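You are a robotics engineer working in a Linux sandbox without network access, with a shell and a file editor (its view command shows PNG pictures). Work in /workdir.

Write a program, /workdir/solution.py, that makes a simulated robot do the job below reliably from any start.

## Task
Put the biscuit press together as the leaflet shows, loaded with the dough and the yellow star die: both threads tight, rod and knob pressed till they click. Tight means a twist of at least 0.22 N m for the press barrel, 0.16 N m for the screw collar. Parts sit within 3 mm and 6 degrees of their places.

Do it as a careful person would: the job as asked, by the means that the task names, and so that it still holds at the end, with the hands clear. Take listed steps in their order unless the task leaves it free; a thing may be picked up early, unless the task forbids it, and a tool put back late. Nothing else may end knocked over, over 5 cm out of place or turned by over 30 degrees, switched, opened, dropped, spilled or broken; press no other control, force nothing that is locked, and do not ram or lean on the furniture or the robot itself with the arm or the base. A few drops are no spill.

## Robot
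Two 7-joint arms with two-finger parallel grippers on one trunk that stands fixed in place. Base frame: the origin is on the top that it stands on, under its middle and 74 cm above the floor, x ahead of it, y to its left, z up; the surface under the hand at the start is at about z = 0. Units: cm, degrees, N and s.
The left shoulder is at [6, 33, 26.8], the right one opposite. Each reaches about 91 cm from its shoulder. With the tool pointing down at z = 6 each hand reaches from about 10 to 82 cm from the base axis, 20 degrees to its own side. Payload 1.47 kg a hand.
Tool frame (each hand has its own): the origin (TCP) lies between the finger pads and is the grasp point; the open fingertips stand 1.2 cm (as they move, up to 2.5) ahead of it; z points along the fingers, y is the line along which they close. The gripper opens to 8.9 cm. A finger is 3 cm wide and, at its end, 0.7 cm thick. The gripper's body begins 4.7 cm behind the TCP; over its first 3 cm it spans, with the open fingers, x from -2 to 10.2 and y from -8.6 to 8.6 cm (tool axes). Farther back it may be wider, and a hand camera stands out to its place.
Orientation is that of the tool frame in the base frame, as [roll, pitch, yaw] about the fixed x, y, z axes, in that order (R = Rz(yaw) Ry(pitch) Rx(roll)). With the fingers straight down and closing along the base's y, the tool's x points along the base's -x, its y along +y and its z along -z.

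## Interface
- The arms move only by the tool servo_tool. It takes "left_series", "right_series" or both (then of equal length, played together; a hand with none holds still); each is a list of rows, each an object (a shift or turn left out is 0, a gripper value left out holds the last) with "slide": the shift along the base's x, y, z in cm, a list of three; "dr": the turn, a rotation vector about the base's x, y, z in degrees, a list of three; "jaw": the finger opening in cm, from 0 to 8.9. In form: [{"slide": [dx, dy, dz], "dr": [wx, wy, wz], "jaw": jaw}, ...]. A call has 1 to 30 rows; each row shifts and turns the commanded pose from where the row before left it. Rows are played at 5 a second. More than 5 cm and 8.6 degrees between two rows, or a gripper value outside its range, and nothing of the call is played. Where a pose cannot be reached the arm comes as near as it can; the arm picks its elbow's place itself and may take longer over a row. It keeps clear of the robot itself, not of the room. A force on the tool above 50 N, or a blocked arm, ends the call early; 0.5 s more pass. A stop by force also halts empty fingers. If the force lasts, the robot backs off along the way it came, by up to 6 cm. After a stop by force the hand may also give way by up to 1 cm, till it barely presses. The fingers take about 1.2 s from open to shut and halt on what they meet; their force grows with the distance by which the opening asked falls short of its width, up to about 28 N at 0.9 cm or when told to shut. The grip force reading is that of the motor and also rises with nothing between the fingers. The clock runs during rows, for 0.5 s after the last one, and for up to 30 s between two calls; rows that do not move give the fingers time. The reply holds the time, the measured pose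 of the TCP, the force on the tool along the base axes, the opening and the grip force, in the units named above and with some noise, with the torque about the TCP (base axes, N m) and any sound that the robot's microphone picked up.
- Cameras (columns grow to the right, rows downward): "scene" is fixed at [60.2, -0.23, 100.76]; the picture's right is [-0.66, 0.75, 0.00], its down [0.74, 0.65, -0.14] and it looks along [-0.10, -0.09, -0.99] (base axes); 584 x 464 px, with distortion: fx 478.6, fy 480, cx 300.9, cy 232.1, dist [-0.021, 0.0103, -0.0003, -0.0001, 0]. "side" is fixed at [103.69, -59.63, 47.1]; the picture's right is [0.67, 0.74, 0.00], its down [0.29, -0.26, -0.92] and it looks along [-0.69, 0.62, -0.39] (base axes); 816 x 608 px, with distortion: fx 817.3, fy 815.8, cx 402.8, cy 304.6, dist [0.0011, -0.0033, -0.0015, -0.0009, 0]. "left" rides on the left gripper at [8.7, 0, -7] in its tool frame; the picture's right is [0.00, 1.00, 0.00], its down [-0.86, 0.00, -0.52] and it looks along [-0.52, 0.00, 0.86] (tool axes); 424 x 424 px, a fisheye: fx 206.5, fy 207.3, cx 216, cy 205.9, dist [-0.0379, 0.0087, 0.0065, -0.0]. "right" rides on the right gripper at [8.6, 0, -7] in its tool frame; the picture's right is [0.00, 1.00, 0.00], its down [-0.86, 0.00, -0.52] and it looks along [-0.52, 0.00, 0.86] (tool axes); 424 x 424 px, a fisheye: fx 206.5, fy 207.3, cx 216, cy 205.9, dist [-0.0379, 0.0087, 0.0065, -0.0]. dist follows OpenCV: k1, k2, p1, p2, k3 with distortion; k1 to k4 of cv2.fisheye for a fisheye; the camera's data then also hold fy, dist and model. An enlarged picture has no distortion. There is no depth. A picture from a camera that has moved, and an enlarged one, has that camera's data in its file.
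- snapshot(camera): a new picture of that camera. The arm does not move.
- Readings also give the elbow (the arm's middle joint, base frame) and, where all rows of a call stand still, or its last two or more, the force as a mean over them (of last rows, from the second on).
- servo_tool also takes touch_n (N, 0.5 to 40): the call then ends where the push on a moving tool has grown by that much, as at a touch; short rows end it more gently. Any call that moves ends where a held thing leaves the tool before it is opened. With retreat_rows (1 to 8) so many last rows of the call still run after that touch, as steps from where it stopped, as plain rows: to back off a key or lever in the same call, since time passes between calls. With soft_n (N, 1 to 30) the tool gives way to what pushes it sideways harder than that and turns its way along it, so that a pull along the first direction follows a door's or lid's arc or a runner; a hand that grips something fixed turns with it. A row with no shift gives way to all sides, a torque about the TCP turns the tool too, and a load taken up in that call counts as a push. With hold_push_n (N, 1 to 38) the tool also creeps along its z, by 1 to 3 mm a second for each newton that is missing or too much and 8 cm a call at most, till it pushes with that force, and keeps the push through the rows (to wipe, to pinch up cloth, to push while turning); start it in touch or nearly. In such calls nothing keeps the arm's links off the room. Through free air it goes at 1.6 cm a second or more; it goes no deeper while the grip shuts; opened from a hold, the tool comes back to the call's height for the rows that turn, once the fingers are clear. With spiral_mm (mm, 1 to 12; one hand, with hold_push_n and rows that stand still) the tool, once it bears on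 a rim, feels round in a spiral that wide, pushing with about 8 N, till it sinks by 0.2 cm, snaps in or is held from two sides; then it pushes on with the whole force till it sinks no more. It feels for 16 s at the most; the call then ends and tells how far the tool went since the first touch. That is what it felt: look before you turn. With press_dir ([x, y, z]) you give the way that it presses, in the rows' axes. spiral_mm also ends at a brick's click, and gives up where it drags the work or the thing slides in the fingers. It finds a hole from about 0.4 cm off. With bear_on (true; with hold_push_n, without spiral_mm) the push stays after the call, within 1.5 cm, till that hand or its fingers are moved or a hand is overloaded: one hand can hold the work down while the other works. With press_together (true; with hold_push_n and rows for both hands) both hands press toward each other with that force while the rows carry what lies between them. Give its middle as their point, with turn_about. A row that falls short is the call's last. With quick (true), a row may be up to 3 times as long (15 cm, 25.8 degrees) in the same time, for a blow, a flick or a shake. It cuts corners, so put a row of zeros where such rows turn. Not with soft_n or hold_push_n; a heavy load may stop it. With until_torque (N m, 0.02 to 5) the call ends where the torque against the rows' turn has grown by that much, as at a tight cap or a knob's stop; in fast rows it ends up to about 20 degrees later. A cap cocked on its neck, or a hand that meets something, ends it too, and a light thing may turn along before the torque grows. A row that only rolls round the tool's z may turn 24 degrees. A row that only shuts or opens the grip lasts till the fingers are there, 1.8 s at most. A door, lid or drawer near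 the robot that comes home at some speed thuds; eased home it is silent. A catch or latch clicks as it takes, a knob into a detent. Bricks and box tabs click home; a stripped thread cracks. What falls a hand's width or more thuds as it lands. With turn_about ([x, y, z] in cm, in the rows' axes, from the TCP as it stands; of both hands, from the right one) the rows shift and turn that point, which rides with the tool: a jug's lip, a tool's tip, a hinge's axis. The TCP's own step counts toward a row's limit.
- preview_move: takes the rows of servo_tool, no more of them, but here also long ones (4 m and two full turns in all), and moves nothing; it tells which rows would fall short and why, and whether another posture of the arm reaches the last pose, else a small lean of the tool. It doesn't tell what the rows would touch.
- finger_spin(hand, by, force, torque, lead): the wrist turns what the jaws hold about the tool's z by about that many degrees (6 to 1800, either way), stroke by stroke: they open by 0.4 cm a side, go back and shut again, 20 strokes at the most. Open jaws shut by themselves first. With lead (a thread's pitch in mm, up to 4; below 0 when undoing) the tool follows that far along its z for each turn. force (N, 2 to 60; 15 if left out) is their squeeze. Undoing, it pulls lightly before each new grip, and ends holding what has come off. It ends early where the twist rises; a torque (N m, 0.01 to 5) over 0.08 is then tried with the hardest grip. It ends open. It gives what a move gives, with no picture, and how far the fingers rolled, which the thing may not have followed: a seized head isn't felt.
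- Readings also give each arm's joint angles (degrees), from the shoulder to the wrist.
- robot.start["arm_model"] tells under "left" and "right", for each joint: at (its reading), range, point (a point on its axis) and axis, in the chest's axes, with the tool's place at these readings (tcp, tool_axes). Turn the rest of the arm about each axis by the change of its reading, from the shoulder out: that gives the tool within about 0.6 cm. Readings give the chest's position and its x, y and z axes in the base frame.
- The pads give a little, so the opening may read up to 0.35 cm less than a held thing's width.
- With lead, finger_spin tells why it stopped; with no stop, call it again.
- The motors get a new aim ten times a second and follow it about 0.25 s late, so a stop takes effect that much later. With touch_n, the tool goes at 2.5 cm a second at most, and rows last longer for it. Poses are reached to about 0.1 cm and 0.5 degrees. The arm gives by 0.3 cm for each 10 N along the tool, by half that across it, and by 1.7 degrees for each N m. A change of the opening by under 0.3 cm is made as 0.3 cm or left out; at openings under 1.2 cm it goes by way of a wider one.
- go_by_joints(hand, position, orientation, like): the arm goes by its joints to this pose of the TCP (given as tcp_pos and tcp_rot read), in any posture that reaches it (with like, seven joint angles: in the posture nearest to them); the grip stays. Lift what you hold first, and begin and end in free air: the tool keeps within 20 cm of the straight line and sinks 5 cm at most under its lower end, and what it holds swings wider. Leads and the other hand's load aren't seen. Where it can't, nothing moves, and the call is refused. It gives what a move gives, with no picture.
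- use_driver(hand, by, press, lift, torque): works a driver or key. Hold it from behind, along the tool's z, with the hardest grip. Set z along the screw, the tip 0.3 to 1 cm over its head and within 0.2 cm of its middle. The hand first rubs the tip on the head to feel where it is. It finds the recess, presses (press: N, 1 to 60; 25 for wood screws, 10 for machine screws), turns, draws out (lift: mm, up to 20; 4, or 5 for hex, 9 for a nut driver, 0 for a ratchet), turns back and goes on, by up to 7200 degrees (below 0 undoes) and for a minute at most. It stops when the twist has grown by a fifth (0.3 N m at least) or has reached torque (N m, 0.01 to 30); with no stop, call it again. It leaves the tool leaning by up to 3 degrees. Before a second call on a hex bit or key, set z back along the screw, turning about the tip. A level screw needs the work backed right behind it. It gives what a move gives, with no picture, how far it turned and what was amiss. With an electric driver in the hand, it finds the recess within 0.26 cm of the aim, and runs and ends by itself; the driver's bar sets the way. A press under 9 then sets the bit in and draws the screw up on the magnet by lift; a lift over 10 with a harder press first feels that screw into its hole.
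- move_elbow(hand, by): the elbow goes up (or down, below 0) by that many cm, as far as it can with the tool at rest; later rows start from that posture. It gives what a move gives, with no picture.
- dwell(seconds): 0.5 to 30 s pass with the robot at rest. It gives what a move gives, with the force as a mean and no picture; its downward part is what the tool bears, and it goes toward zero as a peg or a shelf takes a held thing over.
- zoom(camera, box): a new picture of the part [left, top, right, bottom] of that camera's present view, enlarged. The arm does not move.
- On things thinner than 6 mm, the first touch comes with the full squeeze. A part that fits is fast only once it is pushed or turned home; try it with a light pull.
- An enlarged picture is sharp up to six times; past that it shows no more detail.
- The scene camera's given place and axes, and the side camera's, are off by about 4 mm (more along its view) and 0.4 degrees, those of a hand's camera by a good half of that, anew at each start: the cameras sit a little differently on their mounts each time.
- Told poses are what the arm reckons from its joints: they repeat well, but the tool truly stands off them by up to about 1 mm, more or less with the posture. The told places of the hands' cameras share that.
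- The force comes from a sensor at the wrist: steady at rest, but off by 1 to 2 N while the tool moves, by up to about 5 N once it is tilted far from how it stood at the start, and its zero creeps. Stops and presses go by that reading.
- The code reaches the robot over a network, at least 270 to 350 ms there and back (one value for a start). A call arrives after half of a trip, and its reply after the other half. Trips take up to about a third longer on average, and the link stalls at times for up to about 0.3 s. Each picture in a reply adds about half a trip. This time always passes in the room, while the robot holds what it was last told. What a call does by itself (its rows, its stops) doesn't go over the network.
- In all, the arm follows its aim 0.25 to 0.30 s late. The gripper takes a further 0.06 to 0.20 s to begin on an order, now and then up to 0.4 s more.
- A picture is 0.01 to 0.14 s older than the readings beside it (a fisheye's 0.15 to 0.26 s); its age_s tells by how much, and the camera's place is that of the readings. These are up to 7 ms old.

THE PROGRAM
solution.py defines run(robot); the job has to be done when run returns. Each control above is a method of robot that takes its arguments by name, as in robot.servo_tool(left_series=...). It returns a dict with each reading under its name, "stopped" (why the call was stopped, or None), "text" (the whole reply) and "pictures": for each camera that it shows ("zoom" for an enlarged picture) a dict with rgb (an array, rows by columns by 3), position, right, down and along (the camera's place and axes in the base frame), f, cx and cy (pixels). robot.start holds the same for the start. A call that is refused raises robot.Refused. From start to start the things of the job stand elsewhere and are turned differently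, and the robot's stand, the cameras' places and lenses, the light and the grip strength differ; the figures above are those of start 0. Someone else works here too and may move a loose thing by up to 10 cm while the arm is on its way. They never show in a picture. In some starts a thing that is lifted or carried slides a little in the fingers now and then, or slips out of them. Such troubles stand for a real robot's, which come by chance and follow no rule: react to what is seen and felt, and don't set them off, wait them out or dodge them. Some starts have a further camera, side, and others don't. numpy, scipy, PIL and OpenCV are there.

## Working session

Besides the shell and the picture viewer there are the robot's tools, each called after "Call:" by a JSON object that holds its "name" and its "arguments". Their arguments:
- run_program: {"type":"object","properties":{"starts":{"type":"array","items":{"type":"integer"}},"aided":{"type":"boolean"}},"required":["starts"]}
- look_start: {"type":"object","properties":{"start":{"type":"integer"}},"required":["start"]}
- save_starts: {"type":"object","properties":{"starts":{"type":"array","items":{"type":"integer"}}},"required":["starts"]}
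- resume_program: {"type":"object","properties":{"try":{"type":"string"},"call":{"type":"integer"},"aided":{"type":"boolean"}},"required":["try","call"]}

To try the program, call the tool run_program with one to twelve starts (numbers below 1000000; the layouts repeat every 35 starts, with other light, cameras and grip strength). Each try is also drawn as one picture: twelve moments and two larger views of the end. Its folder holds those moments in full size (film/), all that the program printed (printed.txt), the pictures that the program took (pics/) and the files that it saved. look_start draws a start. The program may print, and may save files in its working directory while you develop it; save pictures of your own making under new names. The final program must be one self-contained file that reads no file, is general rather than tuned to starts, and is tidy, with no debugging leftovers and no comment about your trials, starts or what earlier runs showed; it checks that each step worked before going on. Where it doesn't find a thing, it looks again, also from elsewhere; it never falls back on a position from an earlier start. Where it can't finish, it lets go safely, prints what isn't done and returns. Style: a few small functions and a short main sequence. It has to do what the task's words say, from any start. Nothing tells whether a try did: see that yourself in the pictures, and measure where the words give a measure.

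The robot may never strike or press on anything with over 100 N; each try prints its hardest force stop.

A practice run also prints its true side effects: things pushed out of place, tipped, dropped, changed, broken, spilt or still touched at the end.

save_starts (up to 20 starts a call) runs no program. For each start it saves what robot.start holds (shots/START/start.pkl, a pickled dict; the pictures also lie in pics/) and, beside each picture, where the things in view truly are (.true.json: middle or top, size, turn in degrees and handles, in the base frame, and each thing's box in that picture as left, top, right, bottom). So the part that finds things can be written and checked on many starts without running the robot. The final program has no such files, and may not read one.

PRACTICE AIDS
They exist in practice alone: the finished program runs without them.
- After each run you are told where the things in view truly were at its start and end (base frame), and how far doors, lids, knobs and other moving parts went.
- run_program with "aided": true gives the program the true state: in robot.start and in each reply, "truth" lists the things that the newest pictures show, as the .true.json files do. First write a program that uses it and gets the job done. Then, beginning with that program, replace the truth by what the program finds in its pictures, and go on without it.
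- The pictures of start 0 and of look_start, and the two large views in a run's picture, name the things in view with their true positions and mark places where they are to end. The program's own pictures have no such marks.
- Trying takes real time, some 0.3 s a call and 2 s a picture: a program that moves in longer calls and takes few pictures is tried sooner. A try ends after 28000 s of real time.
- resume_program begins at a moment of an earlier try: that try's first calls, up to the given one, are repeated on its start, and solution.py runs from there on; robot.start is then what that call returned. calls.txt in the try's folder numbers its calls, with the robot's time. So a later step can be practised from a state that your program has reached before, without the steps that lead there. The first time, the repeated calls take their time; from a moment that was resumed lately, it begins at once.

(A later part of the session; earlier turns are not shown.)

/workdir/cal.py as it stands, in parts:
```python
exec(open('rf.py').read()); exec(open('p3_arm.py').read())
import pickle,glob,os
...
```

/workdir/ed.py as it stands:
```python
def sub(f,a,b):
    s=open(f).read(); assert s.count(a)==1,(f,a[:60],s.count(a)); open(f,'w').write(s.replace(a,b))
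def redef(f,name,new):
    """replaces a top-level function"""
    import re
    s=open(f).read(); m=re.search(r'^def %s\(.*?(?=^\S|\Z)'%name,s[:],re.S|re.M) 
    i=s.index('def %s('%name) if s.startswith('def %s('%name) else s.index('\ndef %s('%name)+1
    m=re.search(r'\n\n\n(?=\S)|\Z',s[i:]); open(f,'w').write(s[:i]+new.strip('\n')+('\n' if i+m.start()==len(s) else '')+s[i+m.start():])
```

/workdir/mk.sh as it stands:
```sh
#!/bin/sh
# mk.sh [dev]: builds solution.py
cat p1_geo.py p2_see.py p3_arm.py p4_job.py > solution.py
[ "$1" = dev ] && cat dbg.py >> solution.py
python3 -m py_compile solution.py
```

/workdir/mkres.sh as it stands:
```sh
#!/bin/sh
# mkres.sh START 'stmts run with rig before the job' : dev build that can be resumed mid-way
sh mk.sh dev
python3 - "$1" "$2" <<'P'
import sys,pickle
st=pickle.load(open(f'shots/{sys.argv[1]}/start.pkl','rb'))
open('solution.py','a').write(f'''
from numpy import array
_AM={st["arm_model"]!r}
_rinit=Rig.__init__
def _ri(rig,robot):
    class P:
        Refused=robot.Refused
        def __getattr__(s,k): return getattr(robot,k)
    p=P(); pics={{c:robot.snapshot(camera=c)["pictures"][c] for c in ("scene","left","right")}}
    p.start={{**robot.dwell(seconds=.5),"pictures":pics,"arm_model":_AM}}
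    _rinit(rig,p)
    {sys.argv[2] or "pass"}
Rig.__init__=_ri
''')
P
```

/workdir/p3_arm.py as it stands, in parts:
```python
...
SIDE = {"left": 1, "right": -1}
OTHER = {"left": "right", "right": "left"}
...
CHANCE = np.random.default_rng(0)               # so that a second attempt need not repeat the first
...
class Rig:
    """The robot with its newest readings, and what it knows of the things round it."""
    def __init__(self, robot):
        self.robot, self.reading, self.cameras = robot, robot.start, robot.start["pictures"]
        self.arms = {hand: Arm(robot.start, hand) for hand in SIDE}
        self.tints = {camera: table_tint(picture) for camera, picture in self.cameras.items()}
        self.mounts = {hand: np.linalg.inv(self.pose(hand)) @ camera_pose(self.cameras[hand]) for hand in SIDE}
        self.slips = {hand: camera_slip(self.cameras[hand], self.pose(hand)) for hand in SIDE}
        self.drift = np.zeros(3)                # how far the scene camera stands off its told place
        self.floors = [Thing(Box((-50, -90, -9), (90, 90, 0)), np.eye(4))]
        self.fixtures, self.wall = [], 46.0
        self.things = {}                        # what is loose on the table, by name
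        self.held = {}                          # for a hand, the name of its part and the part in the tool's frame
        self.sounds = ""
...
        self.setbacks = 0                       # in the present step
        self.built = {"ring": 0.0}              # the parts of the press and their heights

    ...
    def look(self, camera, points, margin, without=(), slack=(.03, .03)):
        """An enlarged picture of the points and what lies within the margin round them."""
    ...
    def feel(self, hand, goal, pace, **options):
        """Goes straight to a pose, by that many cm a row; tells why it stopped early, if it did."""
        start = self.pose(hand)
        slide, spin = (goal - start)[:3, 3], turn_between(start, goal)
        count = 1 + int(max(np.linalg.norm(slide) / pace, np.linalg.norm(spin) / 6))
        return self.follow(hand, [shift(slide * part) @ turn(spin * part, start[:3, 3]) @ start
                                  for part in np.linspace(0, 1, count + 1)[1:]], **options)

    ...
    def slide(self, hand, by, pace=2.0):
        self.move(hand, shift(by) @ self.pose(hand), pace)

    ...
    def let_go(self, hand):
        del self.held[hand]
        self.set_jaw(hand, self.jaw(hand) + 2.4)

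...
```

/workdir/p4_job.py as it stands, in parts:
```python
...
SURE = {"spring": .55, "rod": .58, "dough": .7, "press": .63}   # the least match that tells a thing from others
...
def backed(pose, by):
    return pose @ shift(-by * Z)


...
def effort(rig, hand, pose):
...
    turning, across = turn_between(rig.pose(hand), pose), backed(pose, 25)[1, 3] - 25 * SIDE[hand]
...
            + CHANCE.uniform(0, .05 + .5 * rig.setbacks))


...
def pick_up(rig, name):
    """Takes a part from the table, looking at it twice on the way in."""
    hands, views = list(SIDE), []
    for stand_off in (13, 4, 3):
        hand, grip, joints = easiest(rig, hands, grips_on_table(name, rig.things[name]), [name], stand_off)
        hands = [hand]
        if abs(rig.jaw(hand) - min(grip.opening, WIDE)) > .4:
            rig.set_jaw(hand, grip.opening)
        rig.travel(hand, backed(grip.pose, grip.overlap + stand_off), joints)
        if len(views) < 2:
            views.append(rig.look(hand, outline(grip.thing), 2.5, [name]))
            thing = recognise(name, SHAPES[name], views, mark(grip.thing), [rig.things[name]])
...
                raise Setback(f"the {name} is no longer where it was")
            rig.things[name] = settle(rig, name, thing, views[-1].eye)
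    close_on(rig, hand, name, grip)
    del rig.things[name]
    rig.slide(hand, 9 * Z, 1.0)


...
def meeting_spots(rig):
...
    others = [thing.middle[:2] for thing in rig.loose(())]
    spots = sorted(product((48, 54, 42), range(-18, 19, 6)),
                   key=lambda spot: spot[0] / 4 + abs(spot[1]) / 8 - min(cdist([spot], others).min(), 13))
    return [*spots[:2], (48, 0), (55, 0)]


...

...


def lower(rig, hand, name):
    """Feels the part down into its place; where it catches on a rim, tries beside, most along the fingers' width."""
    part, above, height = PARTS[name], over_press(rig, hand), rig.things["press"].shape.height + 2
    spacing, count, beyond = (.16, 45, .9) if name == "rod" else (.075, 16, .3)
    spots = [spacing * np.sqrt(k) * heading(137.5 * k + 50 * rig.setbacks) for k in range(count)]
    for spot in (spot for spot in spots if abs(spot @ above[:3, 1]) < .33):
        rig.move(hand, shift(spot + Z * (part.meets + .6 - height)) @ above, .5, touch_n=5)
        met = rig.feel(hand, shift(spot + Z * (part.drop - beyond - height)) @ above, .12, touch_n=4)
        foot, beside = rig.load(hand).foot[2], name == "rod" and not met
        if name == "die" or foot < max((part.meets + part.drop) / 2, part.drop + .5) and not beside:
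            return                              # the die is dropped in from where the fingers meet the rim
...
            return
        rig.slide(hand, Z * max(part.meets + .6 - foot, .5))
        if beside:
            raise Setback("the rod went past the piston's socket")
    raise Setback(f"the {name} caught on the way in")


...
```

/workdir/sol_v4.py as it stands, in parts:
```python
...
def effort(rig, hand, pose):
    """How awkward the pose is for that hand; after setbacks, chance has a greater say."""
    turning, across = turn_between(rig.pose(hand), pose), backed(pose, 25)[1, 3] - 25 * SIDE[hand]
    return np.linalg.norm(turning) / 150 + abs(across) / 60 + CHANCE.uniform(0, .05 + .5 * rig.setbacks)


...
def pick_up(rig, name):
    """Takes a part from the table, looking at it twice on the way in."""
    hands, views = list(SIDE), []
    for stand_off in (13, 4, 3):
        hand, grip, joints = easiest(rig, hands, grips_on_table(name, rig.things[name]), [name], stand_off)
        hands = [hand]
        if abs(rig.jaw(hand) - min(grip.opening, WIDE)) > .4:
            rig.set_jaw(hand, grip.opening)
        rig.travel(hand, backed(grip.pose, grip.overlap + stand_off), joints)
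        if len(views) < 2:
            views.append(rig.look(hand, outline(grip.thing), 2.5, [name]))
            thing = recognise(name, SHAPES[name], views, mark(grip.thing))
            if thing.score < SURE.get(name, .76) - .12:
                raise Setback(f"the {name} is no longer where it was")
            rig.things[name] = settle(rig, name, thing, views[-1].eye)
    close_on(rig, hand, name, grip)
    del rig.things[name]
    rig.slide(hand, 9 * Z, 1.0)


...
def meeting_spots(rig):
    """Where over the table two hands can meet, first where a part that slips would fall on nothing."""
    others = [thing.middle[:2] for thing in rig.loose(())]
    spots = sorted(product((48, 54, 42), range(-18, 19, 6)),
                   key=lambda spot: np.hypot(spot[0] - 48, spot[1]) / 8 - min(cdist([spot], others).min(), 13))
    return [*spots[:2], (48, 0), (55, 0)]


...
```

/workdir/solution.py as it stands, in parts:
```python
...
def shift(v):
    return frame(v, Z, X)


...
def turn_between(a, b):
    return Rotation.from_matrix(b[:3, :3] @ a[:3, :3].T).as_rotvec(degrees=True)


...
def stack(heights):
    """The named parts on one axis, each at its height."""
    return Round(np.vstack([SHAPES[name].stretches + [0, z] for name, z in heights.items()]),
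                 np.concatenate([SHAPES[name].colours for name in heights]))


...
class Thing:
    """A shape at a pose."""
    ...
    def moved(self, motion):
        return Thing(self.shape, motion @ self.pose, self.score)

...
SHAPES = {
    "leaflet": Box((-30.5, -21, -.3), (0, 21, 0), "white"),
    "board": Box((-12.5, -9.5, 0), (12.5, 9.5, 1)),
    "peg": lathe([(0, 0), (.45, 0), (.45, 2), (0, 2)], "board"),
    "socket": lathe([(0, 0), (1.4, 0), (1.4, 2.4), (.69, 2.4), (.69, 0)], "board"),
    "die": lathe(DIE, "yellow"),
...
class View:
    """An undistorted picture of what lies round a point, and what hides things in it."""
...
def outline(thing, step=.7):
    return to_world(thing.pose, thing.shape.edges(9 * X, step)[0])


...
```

Call:
{"name": "resume_program", "arguments": {"try": "049_start23", "call": 253}}

```text
start 23: the program ran to its end; ended at 554 s after 6 calls; force stops 0; side effects: none; picture: runs/067_start23/film.png
truly, at the start (base frame, cm): press foot ring middle [43.9, -0.3, 1.7], turned 116.0 degrees; star die middle [50.8, -24.6, 2.4], turned 87.0 degrees; chilled dough log middle [27.6, -26.5, 2.0], turned -98.0 degrees; piston middle [59.8, 20.1, 2.4], turned 61.0 degrees; long spring middle [42.8, 11.8, 3.8], turned 19.0 degrees; press barrel middle [41.6, -22.4, 3.5], turned -112.0 degrees; plunger rod middle [38.0, 26.0, 6.3], turned 90.0 degrees; screw collar middle [45.4, 21.8, 2.3], turned 150.0 degrees; palm knob middle [55.7, 34.6, 1.6], turned 122.0 degrees; flower die middle [55.1, -18.8, 2.4], turned 87.0 degrees; die board middle [46.3, -24.3, 1.0], turned 87.0 degrees; biscuit press leaflet middle [18.7, 0.6, 13.3], turned 88.0 degrees; heart die middle [54.4, -30.8, 2.4], turned 87.0 degrees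; plunger board middle [46.0, 21.0, 1.7], turned 90.0 degrees
truly, at the end (base frame, cm): press foot ring middle [44.0, -0.2, 1.7], turned 115.0 degrees; star die middle [44.0, -0.3, 1.8], turned 158.0 degrees; chilled dough log middle [59.9, 5.4, 2.0], turned 133.0 degrees; piston middle [59.8, 20.1, 2.4], turned 61.0 degrees; long spring middle [42.8, 11.8, 3.8], turned 19.0 degrees; press barrel middle [44.0, -0.2, 7.4], turned 19.0 degrees; plunger rod middle [38.0, 26.0, 6.3], turned 90.0 degrees; screw collar middle [45.4, 21.8, 2.3], turned 150.0 degrees; palm knob middle [55.7, 34.6, 1.6], turned 122.0 degrees; flower die middle [55.1, -18.8, 2.4], turned 87.0 degrees; die board middle [46.3, -24.3, 1.0], turned 87.0 degrees; plunger board middle [46.0, 21.0, 1.7], turned 90.0 degrees; biscuit press leaflet middle [18.7, 0.6, 13.3], turned 88.0 degrees; heart die middle [54.4, -30.8, 2.4], turned 87.0 degrees
4.16 543.4 (4.13, 0.1, 0.6) (3.58, 2.7, -0.6) None None
3.83 545.0 (3.84, 0.1, 0.4) (3.58, 2.7, -0.6) None None
3.5 546.5 (3.78, 0.1, 0.5) (3.49, 0.1, 0.3) None stopped in row 4 (right hand): the held thing left the tool; the commanded pose is now the measured one
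dwell 548.3 (3.46, 0.0, 0.5) (3.49, 0.0, 0.3) thud None
open 550.3 (3.46, 0.1, 0.5) (6.02, 0.0, 0.3) None None
dwell 554.1 (3.46, 0.0, 0.4) (6.02, 0.0, 0.3) None None
```

```bash
cd /workdir && cat > /tmp/c.py <<'E'
from ed import *
sub('p4_job.py','''    """Where over the table two hands can meet, first where a part that slips would fall on nothing."""''',
'''    """Where over the table two hands can meet, first where a part would fall on nothing and far from the edge."""''')
sub('p4_job.py','''key=lambda spot: np.hypot(spot[0] - 48, spot[1]) / 8 - min(''','''key=lambda spot: spot[0] / 4 + abs(spot[1]) / 8 - min(''')
sub('p4_job.py','''def lower(rig, hand, name):''','''def comes_along(rig, hand):
    """Whether the press rises with the held part, which then is in its thread and has only slid in the fingers."""
    press, pose = rig.things["press"], rig.pose(hand)
    rig.slide(hand, 1.2 * Z, .4)
    view = rig.look(OTHER[hand], outline(press), 3, ["press"])
    rig.feel(hand, pose, .2, touch_n=4)
    return view.match(press.moved(shift(1.2 * Z)), .5).score > view.match(press, .5).score


def lower(rig, hand, name):''')
sub('p4_job.py','''the fingers meet the rim
''','''the fingers meet the rim
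        if name == "barrel" and comes_along(rig, hand):
            return
''')
sub('p4_job.py','''    """How awkward the pose is for that hand; after setbacks, chance has a greater say."""
    turning, across = turn_between(rig.pose(hand), pose), backed(pose, 25)[1, 3] - 25 * SIDE[hand]
    return np.linalg.norm(turning) / 150 + abs(across) / 60 + CHANCE.uniform(0, .05 + .5 * rig.setbacks)''',
'''    """How awkward the pose is for that hand, more so if its camera sees badly; after setbacks, chance has a say."""
    turning, across = turn_between(rig.pose(hand), pose), backed(pose, 25)[1, 3] - 25 * SIDE[hand]
    return (np.linalg.norm(turning) / 150 + abs(across) / 60 + 4 * (rig.misses[hand] // 3)
            + CHANCE.uniform(0, .05 + .5 * rig.setbacks))''')
sub('p4_job.py','''            if thing.score < SURE.get(name, .76) - .12:
                raise''','''            rig.misses[hand] = 0 if thing.score > SURE.get(name, .76) - .12 else rig.misses[hand] + 1
            if rig.misses[hand]:
                raise''')
sub('p3_arm.py','''        self.setbacks = 0  ''','''        self.misses = dict.fromkeys(SIDE, 0)    # how often running a hand's camera has not found its part
        self.setbacks = 0  ''')
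E
python3 - < /tmp/c.py && sh mkres.sh 405 '' && cat >> solution.py <<'E'
def run(robot):
    rig = Rig(robot); rig.built["die"] = 1.4
    rig.tints = {"left": np.array([-.13, -.55]), "right": np.array([-.13, -.75])}; rig.slips = {h: 0 * Z for h in SIDE}
    rig.things["press"] = Thing(stack(rig.built), shift([45.57, -2.62, 0]))
    rig.held["left"] = "barrel", Thing(SHAPES["barrel"], shift(rig.pose("left")[:3, 3] + [-.22, .33, -10.92])).moved(np.linalg.inv(rig.pose("left")))
    m = View.match
    def match(*a):
        t = m(*a); print("match", t.foot, t.score); return t
    View.match = match
    lower(rig, "left", "barrel"); print("calls", _N[0], rig.pose("left")[:3, 3])
    rig.let_go("left"); rig.slide("left", 6 * Z)
E
```

```text
(no output)
```

Call:
{"name": "resume_program", "arguments": {"try": "062_start405", "call": 99}}

```text
start 405: the program ran to its end; ended at 198 s after 11 calls; force stops 0; side effects: none; picture: runs/068_start405/film.png
truly, at the start (base frame, cm): press foot ring middle [45.6, -2.7, 1.7], turned 105.0 degrees; star die middle [51.9, -24.9, 2.4], turned 81.0 degrees; chilled dough log middle [37.2, -13.9, 4.1], turned 95.0 degrees; piston middle [55.7, 22.1, 2.8], turned -168.0 degrees; long spring middle [34.4, 16.1, 3.8], turned -166.0 degrees; press barrel middle [43.1, -26.7, 3.5], turned 120.0 degrees; plunger rod middle [38.0, 26.0, 6.3], turned 90.0 degrees; screw collar middle [32.6, 25.3, 2.0], turned 100.0 degrees; palm knob middle [55.9, 34.2, 1.6], turned 86.0 degrees; biscuit press leaflet middle [18.6, -2.6, 13.3], turned 84.0 degrees; plunger board middle [46.0, 21.0, 1.7], turned 90.0 degrees; die board middle [47.5, -24.2, 1.0], turned 81.0 degrees; flower die middle [56.8, -19.6, 2.4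], turned 81.0 degrees; heart die middle [54.9, -31.5, 2.4], turned 81.0 degrees
truly, at the end (base frame, cm): press foot ring middle [45.6, -2.8, 1.7], turned 105.0 degrees; star die middle [45.7, -2.8, 1.8], turned 45.0 degrees; chilled dough log middle [37.2, -13.9, 4.1], turned 95.0 degrees; piston middle [55.7, 22.1, 2.8], turned -168.0 degrees; long spring middle [34.4, 16.1, 3.8], turned -166.0 degrees; press barrel middle [45.6, -2.8, 8.1], turned -179.0 degrees; plunger rod middle [38.0, 26.0, 6.3], turned 90.0 degrees; screw collar middle [32.6, 25.3, 2.0], turned 100.0 degrees; palm knob middle [55.9, 34.2, 1.6], turned 86.0 degrees; die board middle [47.5, -24.2, 1.0], turned 81.0 degrees; flower die middle [56.8, -19.6, 2.4], turned 81.0 degrees; heart die middle [54.9, -31.5, 2.4], turned 81.0 degrees; biscuit press leaflet middle [19.3, -2.9, 13.3], turned 86.0 degrees; plunger board middle [46.0, 21.0, 1.7], turned 90.0 degrees
match [45.57 -2.62  1.2 ] 0.8971979022026062
match [45.79 -1.71 -0.  ] 0.5109521746635437
calls 5 [45.81 -3.03 14.36]
```

```bash
cd /workdir && sh mk.sh dev && grep -B7 "missed the knob" runs/062_start254/log.txt | sed 's/ q \[[^]]*\]//; s/  */ /g' | cut -c1-150; awk 'length>120' p?_*.py
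```

```text
[544] easiest -> ('left', 'z', array([-0., 0., -1.]), 'x', array([ 1., 0., -0.]), array([ 10., 25., 0., 106., -0., 49., 10.])) 0.1s
[545] t1187 L joints [60.87 23.63 9.67] F [0.6 0. 0. ] Mz -0.01 op 6.59 0.0 
[546] rec knob sc 0.83 foot [60.91 23.65 0.17] tilt 0.0 err [ 0.01 -0.05 0.17] true tilt 0 ['544_left', '546_left']
[546] easiest -> ('left', 'z', array([ 0., -0., -1.]), 'x', array([ 1., -0., 0.]), array([ 10., 26., 0., 107., -0., 47., 10.])) 0.1s
[547] t1190 L joints [60.82 23.65 8.68] F [ 0.5 0.2 -0.4] Mz -0.01 op 6.59 0.1 
[548] t1194 L 13 rows [60.82 23.67 3.68] F [ 0.6 0. -0.4] Mz -0.01 op 6.59 0.0 
[549] t1196 L jaw 0.0 [60.83 23.68 3.67] F [ 0.5 0. -0.1] Mz 0.0 op 0.0 23.1 
[550] SETBACK in pick_up the fingers missed the knob
```

Call:
{"name": "run_program", "arguments": {"starts": [458,478,405,400,465,466,471,462,407,364], "aided": true}}

```text
start 458: the program ran to its end; ended at 1313 s after 616 calls; force stops 0; side effects: none; picture: runs/069_start458/film.png
truly, at the start (base frame, cm): press foot ring middle [46.7, -5.2, 1.7], turned 82.0 degrees; star die middle [50.2, -28.1, 2.4], turned 75.0 degrees; chilled dough log middle [39.1, -18.6, 4.1], turned 155.0 degrees; piston middle [36.4, 20.9, 2.8], turned -23.0 degrees; long spring middle [54.8, 23.9, 3.8], turned 55.0 degrees; press barrel middle [47.4, -19.9, 3.5], turned -178.0 degrees; plunger rod middle [36.8, 25.8, 6.3], turned 92.0 degrees; screw collar middle [45.4, 19.6, 2.3], turned 16.0 degrees; palm knob middle [47.2, 29.7, 2.6], turned -46.0 degrees; plunger board middle [45.0, 21.1, 1.7], turned 92.0 degrees; biscuit press leaflet middle [19.6, -3.5, 13.3], turned 90.0 degrees; die board middle [45.8, -26.9, 1.0], turned 75.0 degrees; flower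 die middle [55.6, -23.4, 2.4], turned 75.0 degrees; heart die middle [52.4, -35.0, 2.4], turned 75.0 degrees
truly, at the end (base frame, cm): press foot ring middle [46.5, -5.2, 1.7], turned 82.0 degrees; star die middle [46.6, -5.2, 1.8], turned 33.0 degrees; chilled dough log middle [46.4, -5.3, 5.2], turned -169.0 degrees; piston middle [46.6, -5.2, 10.1], turned 105.0 degrees; long spring middle [46.5, -5.3, 16.5], turned 71.0 degrees; press barrel middle [46.5, -5.2, 7.4], turned -129.0 degrees; plunger rod middle [46.6, -5.2, 15.6], turned 127.0 degrees; screw collar middle [46.5, -5.2, 12.5], turned -127.0 degrees; palm knob middle [46.6, -5.2, 21.2], turned -59.0 degrees; heart die middle [52.4, -35.0, 2.4], turned 75.0 degrees; die board middle [45.8, -26.9, 1.0], turned 75.0 degrees; plunger board middle [45.0, 21.0, 1.7], turned 92.0 degrees; flower die middle [55.7, -23.4, 2.4], turned 76.0 degrees; biscuit press leaflet middle [19.6, -3.5, 13.3], turned 90.0 degrees
Setback: the piston is no longer where it was.
Setback: the piston is no longer where it was.
Setback: the piston is no longer where it was.
The press is together.

start 478: the program ran to its end; ended at 1359 s after 690 calls; force stops 0; side effects: none; picture: runs/069_start478/film.png
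truly, at the start (base frame, cm): press foot ring middle [43.9, -0.3, 1.7], turned 116.0 degrees; star die middle [50.8, -24.6, 2.4], turned 87.0 degrees; chilled dough log middle [27.6, -26.5, 2.0], turned -98.0 degrees; piston middle [59.8, 20.1, 2.4], turned 61.0 degrees; long spring middle [42.8, 11.8, 3.8], turned 19.0 degrees; press barrel middle [41.6, -22.4, 3.5], turned -112.0 degrees; plunger rod middle [38.0, 26.0, 6.3], turned 90.0 degrees; screw collar middle [45.4, 21.8, 2.3], turned 150.0 degrees; palm knob middle [55.7, 34.6, 1.6], turned 122.0 degrees; flower die middle [55.1, -18.8, 2.4], turned 87.0 degrees; plunger board middle [46.0, 21.0, 1.7], turned 90.0 degrees; die board middle [46.3, -24.3, 1.0], turned 87.0 degrees; heart die middle [54.4, -30.8, 2.4], turned 87.0 degrees; biscuit press leaflet middle [18.7, 0.6, 13.3], turned 88.0 degrees
truly, at the end (base frame, cm): press foot ring middle [44.0, -0.3, 1.7], turned 115.0 degrees; star die middle [44.0, -0.4, 1.8], turned 61.0 degrees; chilled dough log middle [44.0, -0.1, 5.2], turned -138.0 degrees; piston middle [44.0, -0.3, 10.1], turned 25.0 degrees; long spring middle [44.0, -0.4, 16.5], turned -15.0 degrees; press barrel middle [44.0, -0.3, 7.4], turned 18.0 degrees; plunger rod middle [44.0, -0.3, 15.6], turned 53.0 degrees; screw collar middle [44.0, -0.3, 12.5], turned -65.0 degrees; palm knob middle [44.0, -0.3, 21.2], turned 88.0 degrees; heart die middle [54.4, -30.8, 2.4], turned 87.0 degrees; die board middle [46.3, -24.3, 1.0], turned 87.0 degrees; plunger board middle [46.0, 21.0, 1.7], turned 90.0 degrees; flower die middle [55.1, -18.8, 2.4], turned 87.0 degrees
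truly, parts that move: bakery box left front ear turns from 90 (shut) to 0 (open) degrees: -0 at the start, -0 to -0 on the way, -0 at the end; bakery box front wall turns from 90 (shut) to 0 (open) degrees: 0 at the start, 0 to 0 on the way, 0 at the end; bakery box right front ear turns from 90 (shut) to 0 (open) degrees: -0 at the start, -0 to -0 on the way, -0 at the end
Setback: the dough slipped from the fingers.
Setback: the knob is no longer where it was.
The press is together.

start 405: the program ran to its end; ended at 1184 s after 566 calls; force stops 0; side effects: none; picture: runs/069_start405/film.png
truly, at the start (base frame, cm): press foot ring middle [45.6, -2.7, 1.7], turned 105.0 degrees; star die middle [51.9, -24.9, 2.4], turned 81.0 degrees; chilled dough log middle [37.2, -13.9, 4.1], turned 95.0 degrees; piston middle [55.7, 22.1, 2.8], turned -168.0 degrees; long spring middle [34.4, 16.1, 3.8], turned -166.0 degrees; press barrel middle [43.1, -26.7, 3.5], turned 120.0 degrees; plunger rod middle [38.0, 26.0, 6.3], turned 90.0 degrees; screw collar middle [32.6, 25.3, 2.0], turned 100.0 degrees; palm knob middle [55.9, 34.2, 1.6], turned 86.0 degrees; biscuit press leaflet middle [18.6, -2.6, 13.3], turned 84.0 degrees; plunger board middle [46.0, 21.0, 1.7], turned 90.0 degrees; die board middle [47.5, -24.2, 1.0], turned 81.0 degrees; flower die middle [56.8, -19.6, 2.4], turned 81.0 degrees; heart die middle [54.9, -31.5, 2.4], turned 81.0 degrees
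truly, at the end (base frame, cm): press foot ring middle [45.7, -2.6, 1.7], turned 98.0 degrees; star die middle [45.7, -2.5, 1.8], turned 36.0 degrees; chilled dough log middle [45.5, -2.4, 5.2], turned 128.0 degrees; piston middle [45.6, -2.5, 10.1], turned 149.0 degrees; long spring middle [45.7, -2.6, 16.5], turned 150.0 degrees; press barrel middle [45.7, -2.6, 7.4], turned -7.0 degrees; plunger rod middle [45.6, -2.5, 15.6], turned 54.0 degrees; screw collar middle [45.7, -2.6, 12.5], turned -44.0 degrees; palm knob middle [45.6, -2.5, 21.2], turned 51.0 degrees; heart die middle [54.9, -31.5, 2.4], turned 81.0 degrees; die board middle [47.5, -24.2, 1.0], turned 81.0 degrees; plunger board middle [46.0, 21.0, 1.7], turned 90.0 degrees; flower die middle [56.8, -19.6, 2.4], turned 81.0 degrees; biscuit press leaflet middle [19.3, -2.9, 13.3], turned 86.0 degrees
The press is together.

start 400: the program ran to its end; ended at 1194 s after 577 calls; force stops 0; side effects: none; picture: runs/069_start400/film.png
truly, at the start (base frame, cm): press foot ring middle [42.2, -1.3, 1.7], turned 62.0 degrees; star die middle [52.9, -23.2, 2.4], turned 89.0 degrees; chilled dough log middle [40.5, -13.6, 4.1], turned 5.0 degrees; piston middle [36.6, 31.8, 2.4], turned -53.0 degrees; long spring middle [33.7, 15.6, 3.8], turned 148.0 degrees; press barrel middle [36.5, -27.5, 3.5], turned 25.0 degrees; plunger rod middle [38.0, 26.0, 6.3], turned 90.0 degrees; screw collar middle [50.3, 18.0, 2.3], turned -104.0 degrees; palm knob middle [46.4, 35.0, 1.6], turned -168.0 degrees; biscuit press leaflet middle [20.5, -1.2, 13.3], turned 90.0 degrees; flower die middle [57.0, -17.3, 2.4], turned 89.0 degrees; die board middle [48.4, -23.1, 1.0], turned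 89.0 degrees; plunger board middle [46.0, 21.0, 1.7], turned 90.0 degrees; heart die middle [56.7, -29.3, 2.4], turned 89.0 degrees
truly, at the end (base frame, cm): press foot ring middle [42.3, -1.3, 1.7], turned 60.0 degrees; star die middle [42.2, -1.3, 1.8], turned -145.0 degrees; chilled dough log middle [42.2, -1.3, 5.2], turned 40.0 degrees; piston middle [42.3, -1.4, 10.1], turned -98.0 degrees; long spring middle [42.4, -1.2, 16.5], turned 110.0 degrees; press barrel middle [42.3, -1.3, 7.4], turned -27.0 degrees; plunger rod middle [42.3, -1.4, 15.6], turned 51.0 degrees; screw collar middle [42.3, -1.3, 12.5], turned 41.0 degrees; palm knob middle [42.3, -1.4, 21.2], turned 155.0 degrees; plunger board middle [46.0, 21.0, 1.7], turned 90.0 degrees; die board middle [48.4, -23.1, 1.0], turned 89.0 degrees; heart die middle [56.7, -29.3, 2.4], turned 89.0 degrees; flower die middle [57.0, -17.3, 2.4], turned 89.0 degrees
The press is together.

start 465: the program ran to its end; ended at 1165 s after 539 calls; force stops 0; side effects: none; picture: runs/069_start465/film.png
truly, at the start (base frame, cm): press foot ring middle [42.3, -11.0, 1.7], turned 86.0 degrees; star die middle [53.3, -36.3, 2.4], turned 81.0 degrees; chilled dough log middle [38.4, -30.3, 4.1], turned -31.0 degrees; piston middle [51.5, 10.4, 2.8], turned -125.0 degrees; long spring middle [36.6, 8.6, 3.8], turned 37.0 degrees; press barrel middle [40.9, -41.9, 3.5], turned 161.0 degrees; plunger rod middle [38.0, 16.0, 6.3], turned 90.0 degrees; screw collar middle [43.8, 11.4, 2.3], turned -80.0 degrees; palm knob middle [48.4, 23.7, 1.6], turned -14.0 degrees; biscuit press leaflet middle [21.1, -6.7, 13.3], turned 89.0 degrees; plunger board middle [46.0, 11.0, 1.7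], turned 90.0 degrees; flower die middle [58.2, -31.0, 2.4], turned 81.0 degrees; die board middle [48.8, -35.6, 1.0], turned 81.0 degrees; heart die middle [56.3, -42.9, 2.4], turned 81.0 degrees
truly, at the end (base frame, cm): press foot ring middle [41.9, -11.2, 1.7], turned 84.0 degrees; star die middle [42.0, -11.3, 1.8], turned 14.0 degrees; chilled dough log middle [41.8, -11.1, 5.2], turned 1.0 degrees; piston middle [41.9, -11.2, 10.1], turned -122.0 degrees; long spring middle [42.0, -11.3, 16.5], turned 1.0 degrees; press barrel middle [41.9, -11.2, 7.4], turned 74.0 degrees; plunger rod middle [41.9, -11.2, 15.6], turned 95.0 degrees; screw collar middle [41.9, -11.2, 12.5], turned 66.0 degrees; palm knob middle [41.9, -11.2, 21.2], turned -48.0 degrees; die board middle [48.8, -35.6, 1.0], turned 81.0 degrees; heart die middle [56.3, -42.9, 2.4], turned 81.0 degrees; flower die middle [58.2, -31.0, 2.4], turned 81.0 degrees; plunger board middle [46.0, 11.0, 1.7], turned 90.0 degrees; biscuit press leaflet middle [21.1, -6.7, 13.3], turned 89.0 degrees
The press is together.

start 466: the program ran to its end; ended at 1220 s after 582 calls; force stops 0; side effects: none; picture: runs/069_start466/film.png
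truly, at the start (base frame, cm): press foot ring middle [44.5, -8.1, 1.7], turned 106.0 degrees; star die middle [49.2, -34.4, 2.4], turned 84.0 degrees; chilled dough log middle [35.0, -23.7, 4.1], turned -51.0 degrees; piston middle [35.1, 0.2, 2.4], turned -170.0 degrees; long spring middle [42.8, 12.6, 3.8], turned -85.0 degrees; press barrel middle [38.3, -42.6, 3.5], turned 66.0 degrees; plunger rod middle [38.0, 16.0, 6.3], turned 90.0 degrees; screw collar middle [45.0, 2.4, 2.3], turned -122.0 degrees; palm knob middle [56.7, 23.3, 1.6], turned 5.0 degrees; plunger board middle [46.0, 11.0, 1.7], turned 90.0 degrees; biscuit press leaflet middle [19.3, -3.3, 13.3], turned 90.0 degrees; flower die middle [53.8, -28.9, 2.4], turned 84.0 degrees; die board middle [44.7, -33.9, 1.0], turned 84.0 degrees
truly, at the end (base frame, cm): press foot ring middle [44.4, -7.7, 1.7], turned 104.0 degrees; star die middle [44.5, -7.7, 1.8], turned 2.0 degrees; chilled dough log middle [44.4, -7.6, 5.2], turned -43.0 degrees; piston middle [44.4, -7.7, 10.1], turned -144.0 degrees; long spring middle [44.3, -7.8, 16.5], turned -120.0 degrees; press barrel middle [44.4, -7.7, 7.4], turned -9.0 degrees; plunger rod middle [44.4, -7.8, 15.6], turned 54.0 degrees; screw collar middle [44.4, -7.7, 12.5], turned -23.0 degrees; palm knob middle [44.4, -7.8, 21.2], turned -29.0 degrees; die board middle [44.7, -33.9, 1.0], turned 84.0 degrees; heart die middle [52.5, -40.8, 2.4], turned 84.0 degrees; flower die middle [53.8, -28.9, 2.4], turned 84.0 degrees; plunger board middle [46.0, 11.0, 1.7], turned 90.0 degrees; biscuit press leaflet middle [19.3, -3.3, 13.3], turned 90.0 degrees
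The press is together.

start 471: the program ran to its end; ended at 1490 s after 708 calls; force stops 0; side effects: none; picture: runs/069_start471/film.png
truly, at the start (base frame, cm): press foot ring middle [42.7, -1.4, 1.7], turned 104.0 degrees; star die middle [50.5, -20.4, 2.4], turned 103.0 degrees; chilled dough log middle [39.4, -13.6, 4.1], turned -17.0 degrees; piston middle [60.2, 15.0, 2.5], turned -168.0 degrees; long spring middle [37.0, 12.9, 3.8], turned -63.0 degrees; press barrel middle [40.9, -25.4, 3.5], turned 159.0 degrees; plunger rod middle [38.3, 25.1, 6.3], turned 92.0 degrees; screw collar middle [46.8, 22.1, 2.3], turned 31.0 degrees; palm knob middle [57.2, 26.2, 2.6], turned -85.0 degrees; plunger board middle [46.5, 20.4, 1.7], turned 92.0 degrees; biscuit press leaflet middle [20.2, 0.6, 13.3], turned 91.0 degrees; flower die middle [53.1, -13.7, 2.4], turned 103.0 degrees; die board middle [46.2, -21.5, 1.0], turned 103.0 degrees; heart die middle [55.8, -25.4, 2.4], turned 103.0 degrees
truly, at the end (base frame, cm): press foot ring middle [42.2, -1.2, 1.7], turned 95.0 degrees; star die middle [42.2, -1.1, 1.8], turned -176.0 degrees; chilled dough log middle [42.1, -1.1, 5.2], turned 28.0 degrees; piston middle [42.2, -1.2, 10.1], turned 150.0 degrees; long spring middle [42.2, -1.1, 16.5], turned -101.0 degrees; press barrel middle [42.2, -1.2, 7.3], turned -60.0 degrees; plunger rod middle [42.2, -1.2, 15.6], turned 88.0 degrees; screw collar middle [42.2, -1.2, 12.5], turned 174.0 degrees; palm knob middle [42.2, -1.2, 21.2], turned -117.0 degrees; die board middle [46.2, -21.5, 1.0], turned 103.0 degrees; plunger board middle [46.5, 20.4, 1.7], turned 92.0 degrees; heart die middle [55.8, -25.4, 2.4], turned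 103.0 degrees; flower die middle [53.1, -13.7, 2.4], turned 103.0 degrees
Setback: the barrel slipped from the fingers.
Setback: the rod slipped from the fingers.
Setback: the fingers missed the rod.
Setback: the fingers were stopped short of the rod.
The press is together.

start 462: the program ran to its end; ended at 1182 s after 554 calls; force stops 0; side effects: none; picture: runs/069_start462/film.png
truly, at the start (base frame, cm): press foot ring middle [43.9, 2.0, 1.7], turned 77.0 degrees; star die middle [53.8, -21.1, 2.4], turned 79.0 degrees; chilled dough log middle [46.1, -28.8, 4.1], turned 92.0 degrees; piston middle [59.7, 12.9, 2.5], turned -120.0 degrees; long spring middle [39.7, 12.8, 3.8], turned -2.0 degrees; press barrel middle [39.5, -22.1, 3.5], turned -58.0 degrees; plunger rod middle [38.0, 26.0, 6.3], turned 90.0 degrees; screw collar middle [46.0, 20.8, 2.3], turned 110.0 degrees; palm knob middle [42.3, 32.3, 1.6], turned -22.0 degrees; biscuit press leaflet middle [18.4, -4.9, 13.3], turned 92.0 degrees; plunger board middle [46.0, 21.0, 1.7], turned 90.0 degrees; die board middle [49.3, -20.2, 1.0], turned 79.0 degrees; flower die middle [58.8, -15.9, 2.4], turned 79.0 degrees; heart die middle [56.6, -27.7, 2.4], turned 79.0 degrees
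truly, at the end (base frame, cm): press foot ring middle [44.1, 2.0, 1.7], turned 74.0 degrees; star die middle [44.2, 1.9, 1.8], turned 37.0 degrees; chilled dough log middle [44.1, 2.1, 5.2], turned 127.0 degrees; piston middle [44.1, 2.0, 10.1], turned -162.0 degrees; long spring middle [44.1, 2.0, 16.5], turned -35.0 degrees; press barrel middle [44.1, 2.0, 7.3], turned -71.0 degrees; plunger rod middle [44.1, 2.0, 15.6], turned 54.0 degrees; screw collar middle [44.1, 2.0, 12.5], turned -104.0 degrees; palm knob middle [44.1, 2.0, 21.2], turned -58.0 degrees; plunger board middle [46.0, 20.9, 1.7], turned 90.0 degrees; heart die middle [56.5, -27.7, 2.4], turned 79.0 degrees; die board middle [49.3, -20.2, 1.0], turned 79.0 degrees; biscuit press leaflet middle [18.4, -4.9, 13.3], turned 92.0 degrees; flower die middle [58.8, -15.9, 2.4], turned 79.0 degrees
The press is together.

start 407: the program ran to its end; ended at 1199 s after 564 calls; force stops 0; side effects: none; picture: runs/069_start407/film.png
truly, at the start (base frame, cm): press foot ring middle [48.7, 2.5, 1.7], turned 89.0 degrees; star die middle [52.9, -16.1, 2.4], turned 101.0 degrees; chilled dough log middle [41.4, -21.6, 4.1], turned -145.0 degrees; piston middle [32.3, 29.0, 2.4], turned -97.0 degrees; long spring middle [38.6, 18.9, 3.8], turned 104.0 degrees; press barrel middle [50.2, -25.1, 3.5], turned -158.0 degrees; plunger rod middle [38.0, 31.0, 6.3], turned 90.0 degrees; screw collar middle [45.9, 28.3, 2.3], turned -80.0 degrees; palm knob middle [58.6, 37.7, 1.6], turned -179.0 degrees; flower die middle [55.7, -9.5, 2.4], turned 101.0 degrees; die board middle [48.4, -16.9, 1.0], turned 101.0 degrees; heart die middle [57.9, -21.3, 2.4], turned 101.0 degrees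; biscuit press leaflet middle [21.4, 2.4, 13.3], turned 92.0 degrees; plunger board middle [46.0, 26.0, 1.7], turned 90.0 degrees
truly, at the end (base frame, cm): press foot ring middle [48.4, 1.4, 1.7], turned 90.0 degrees; star die middle [48.4, 1.3, 1.8], turned -157.0 degrees; chilled dough log middle [48.5, 1.2, 5.2], turned -166.0 degrees; piston middle [48.4, 1.3, 10.1], turned -74.0 degrees; long spring middle [48.4, 1.4, 16.5], turned 73.0 degrees; press barrel middle [48.4, 1.4, 7.4], turned -6.0 degrees; plunger rod middle [48.4, 1.3, 15.6], turned 40.0 degrees; screw collar middle [48.4, 1.4, 12.5], turned 65.0 degrees; palm knob middle [48.4, 1.3, 21.2], turned 146.0 degrees; plunger board middle [46.0, 26.0, 1.7], turned 90.0 degrees; die board middle [48.4, -16.9, 1.0], turned 101.0 degrees; heart die middle [57.9, -21.3, 2.4], turned 101.0 degrees; biscuit press leaflet middle [21.4, 2.4, 13.3], turned 92.0 degrees
truly, parts that move: bakery box left inner wall turns from 90 (shut) to 0 (open) degrees: -0 at the start, -0 to -0 on the way, -0 at the end; bakery box left front ear turns from 90 (shut) to 0 (open) degrees: -0 at the start, -0 to -0 on the way, -0 at the end; bakery box front wall turns from 90 (shut) to 0 (open) degrees: 0 at the start, 0 to 0 on the way, 0 at the end; bakery box left outer wall turns from 90 (shut) to 0 (open) degrees: -0 at the start, -0 to -0 on the way, -0 at the end; bakery box right outer wall turns from 90 (shut) to 0 (open) degrees: -0 at the start, -0 to -0 on the way, -0 at the end; bakery box right inner wall turns from 90 (shut) to 0 (open) degrees: -0 at the start, -0 to -0 on the way, -0 at the end; bakery box right front ear turns from 90 (shut) to 0 (open) degrees: -0 at the start, -0 to -0 on the way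, -0 at the end
Setback: the dough slipped from the fingers.
The press is together.

start 364: the program ran to its end; ended at 1241 s after 608 calls; force stops 0; side effects: none; picture: runs/069_start364/film.png
truly, at the start (base frame, cm): press foot ring middle [43.2, -1.1, 1.7], turned 68.0 degrees; star die middle [53.6, -22.9, 2.4], turned 94.0 degrees; chilled dough log middle [49.6, -14.2, 4.1], turned -79.0 degrees; piston middle [51.9, 16.3, 2.8], turned 69.0 degrees; long spring middle [37.2, 33.1, 1.0], turned 0.0 degrees; press barrel middle [38.0, -19.4, 3.5], turned -11.0 degrees; plunger rod middle [37.5, 24.8, 6.3], turned 87.0 degrees; screw collar middle [42.7, 16.4, 2.3], turned 97.0 degrees; palm knob middle [48.6, 27.4, 2.6], turned 149.0 degrees; plunger board middle [45.2, 19.4, 1.7], turned 87.0 degrees; biscuit press leaflet middle [19.6, -1.4, 13.3], turned 89.0 degrees; flower die middle [57.2, -16.7, 2.4], turned 94.0 degrees; die board middle [49.1, -23.2, 1.0], turned 94.0 degrees; heart die middle [58.0, -28.6, 2.4], turned 94.0 degrees
truly, at the end (base frame, cm): press foot ring middle [43.1, -0.9, 1.7], turned 69.0 degrees; star die middle [43.1, -0.9, 1.8], turned -139.0 degrees; chilled dough log middle [43.1, -1.1, 5.2], turned -40.0 degrees; piston middle [43.1, -0.8, 10.1], turned 37.0 degrees; long spring middle [43.1, -0.9, 16.5], turned -160.0 degrees; press barrel middle [43.1, -0.9, 7.4], turned -36.0 degrees; plunger rod middle [43.1, -0.8, 15.6], turned 50.0 degrees; screw collar middle [43.1, -0.9, 12.5], turned -116.0 degrees; palm knob middle [43.1, -0.8, 21.2], turned 112.0 degrees; die board middle [49.1, -23.2, 1.0], turned 94.0 degrees; plunger board middle [45.2, 19.5, 1.7], turned 87.0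 degrees; heart die middle [58.0, -28.6, 2.4], turned 94.0 degrees; flower die middle [57.2, -16.7, 2.4], turned 94.0 degrees
truly, parts that move: bakery box left front ear turns from 90 (shut) to 0 (open) degrees: -0 at the start, -0 to -0 on the way, -0 at the end; bakery box front wall turns from 90 (shut) to 0 (open) degrees: 0 at the start, 0 to 0 on the way, 0 at the end; bakery box right front ear turns from 90 (shut) to 0 (open) degrees: -0 at the start, -0 to -0 on the way, -0 at the end
The press is together.
```

```bash
cd /workdir && sh mk.sh && cp solution.py sol_v5.py && wc -l solution.py && awk 'length>120' solution.py; grep -n "truth\|open(\|imwrite\|pickle\|print(\|start [0-9]" solution.py; python3 -m pyflakes solution.py 2>&1 | head
```

```text
1641 solution.py
1619:        print(f"Setback: {setback}.")
1641:    print(f"Not done: {', '.join(left)}." if left else "The press is together.")
python3.13: No module named pyflakes
```

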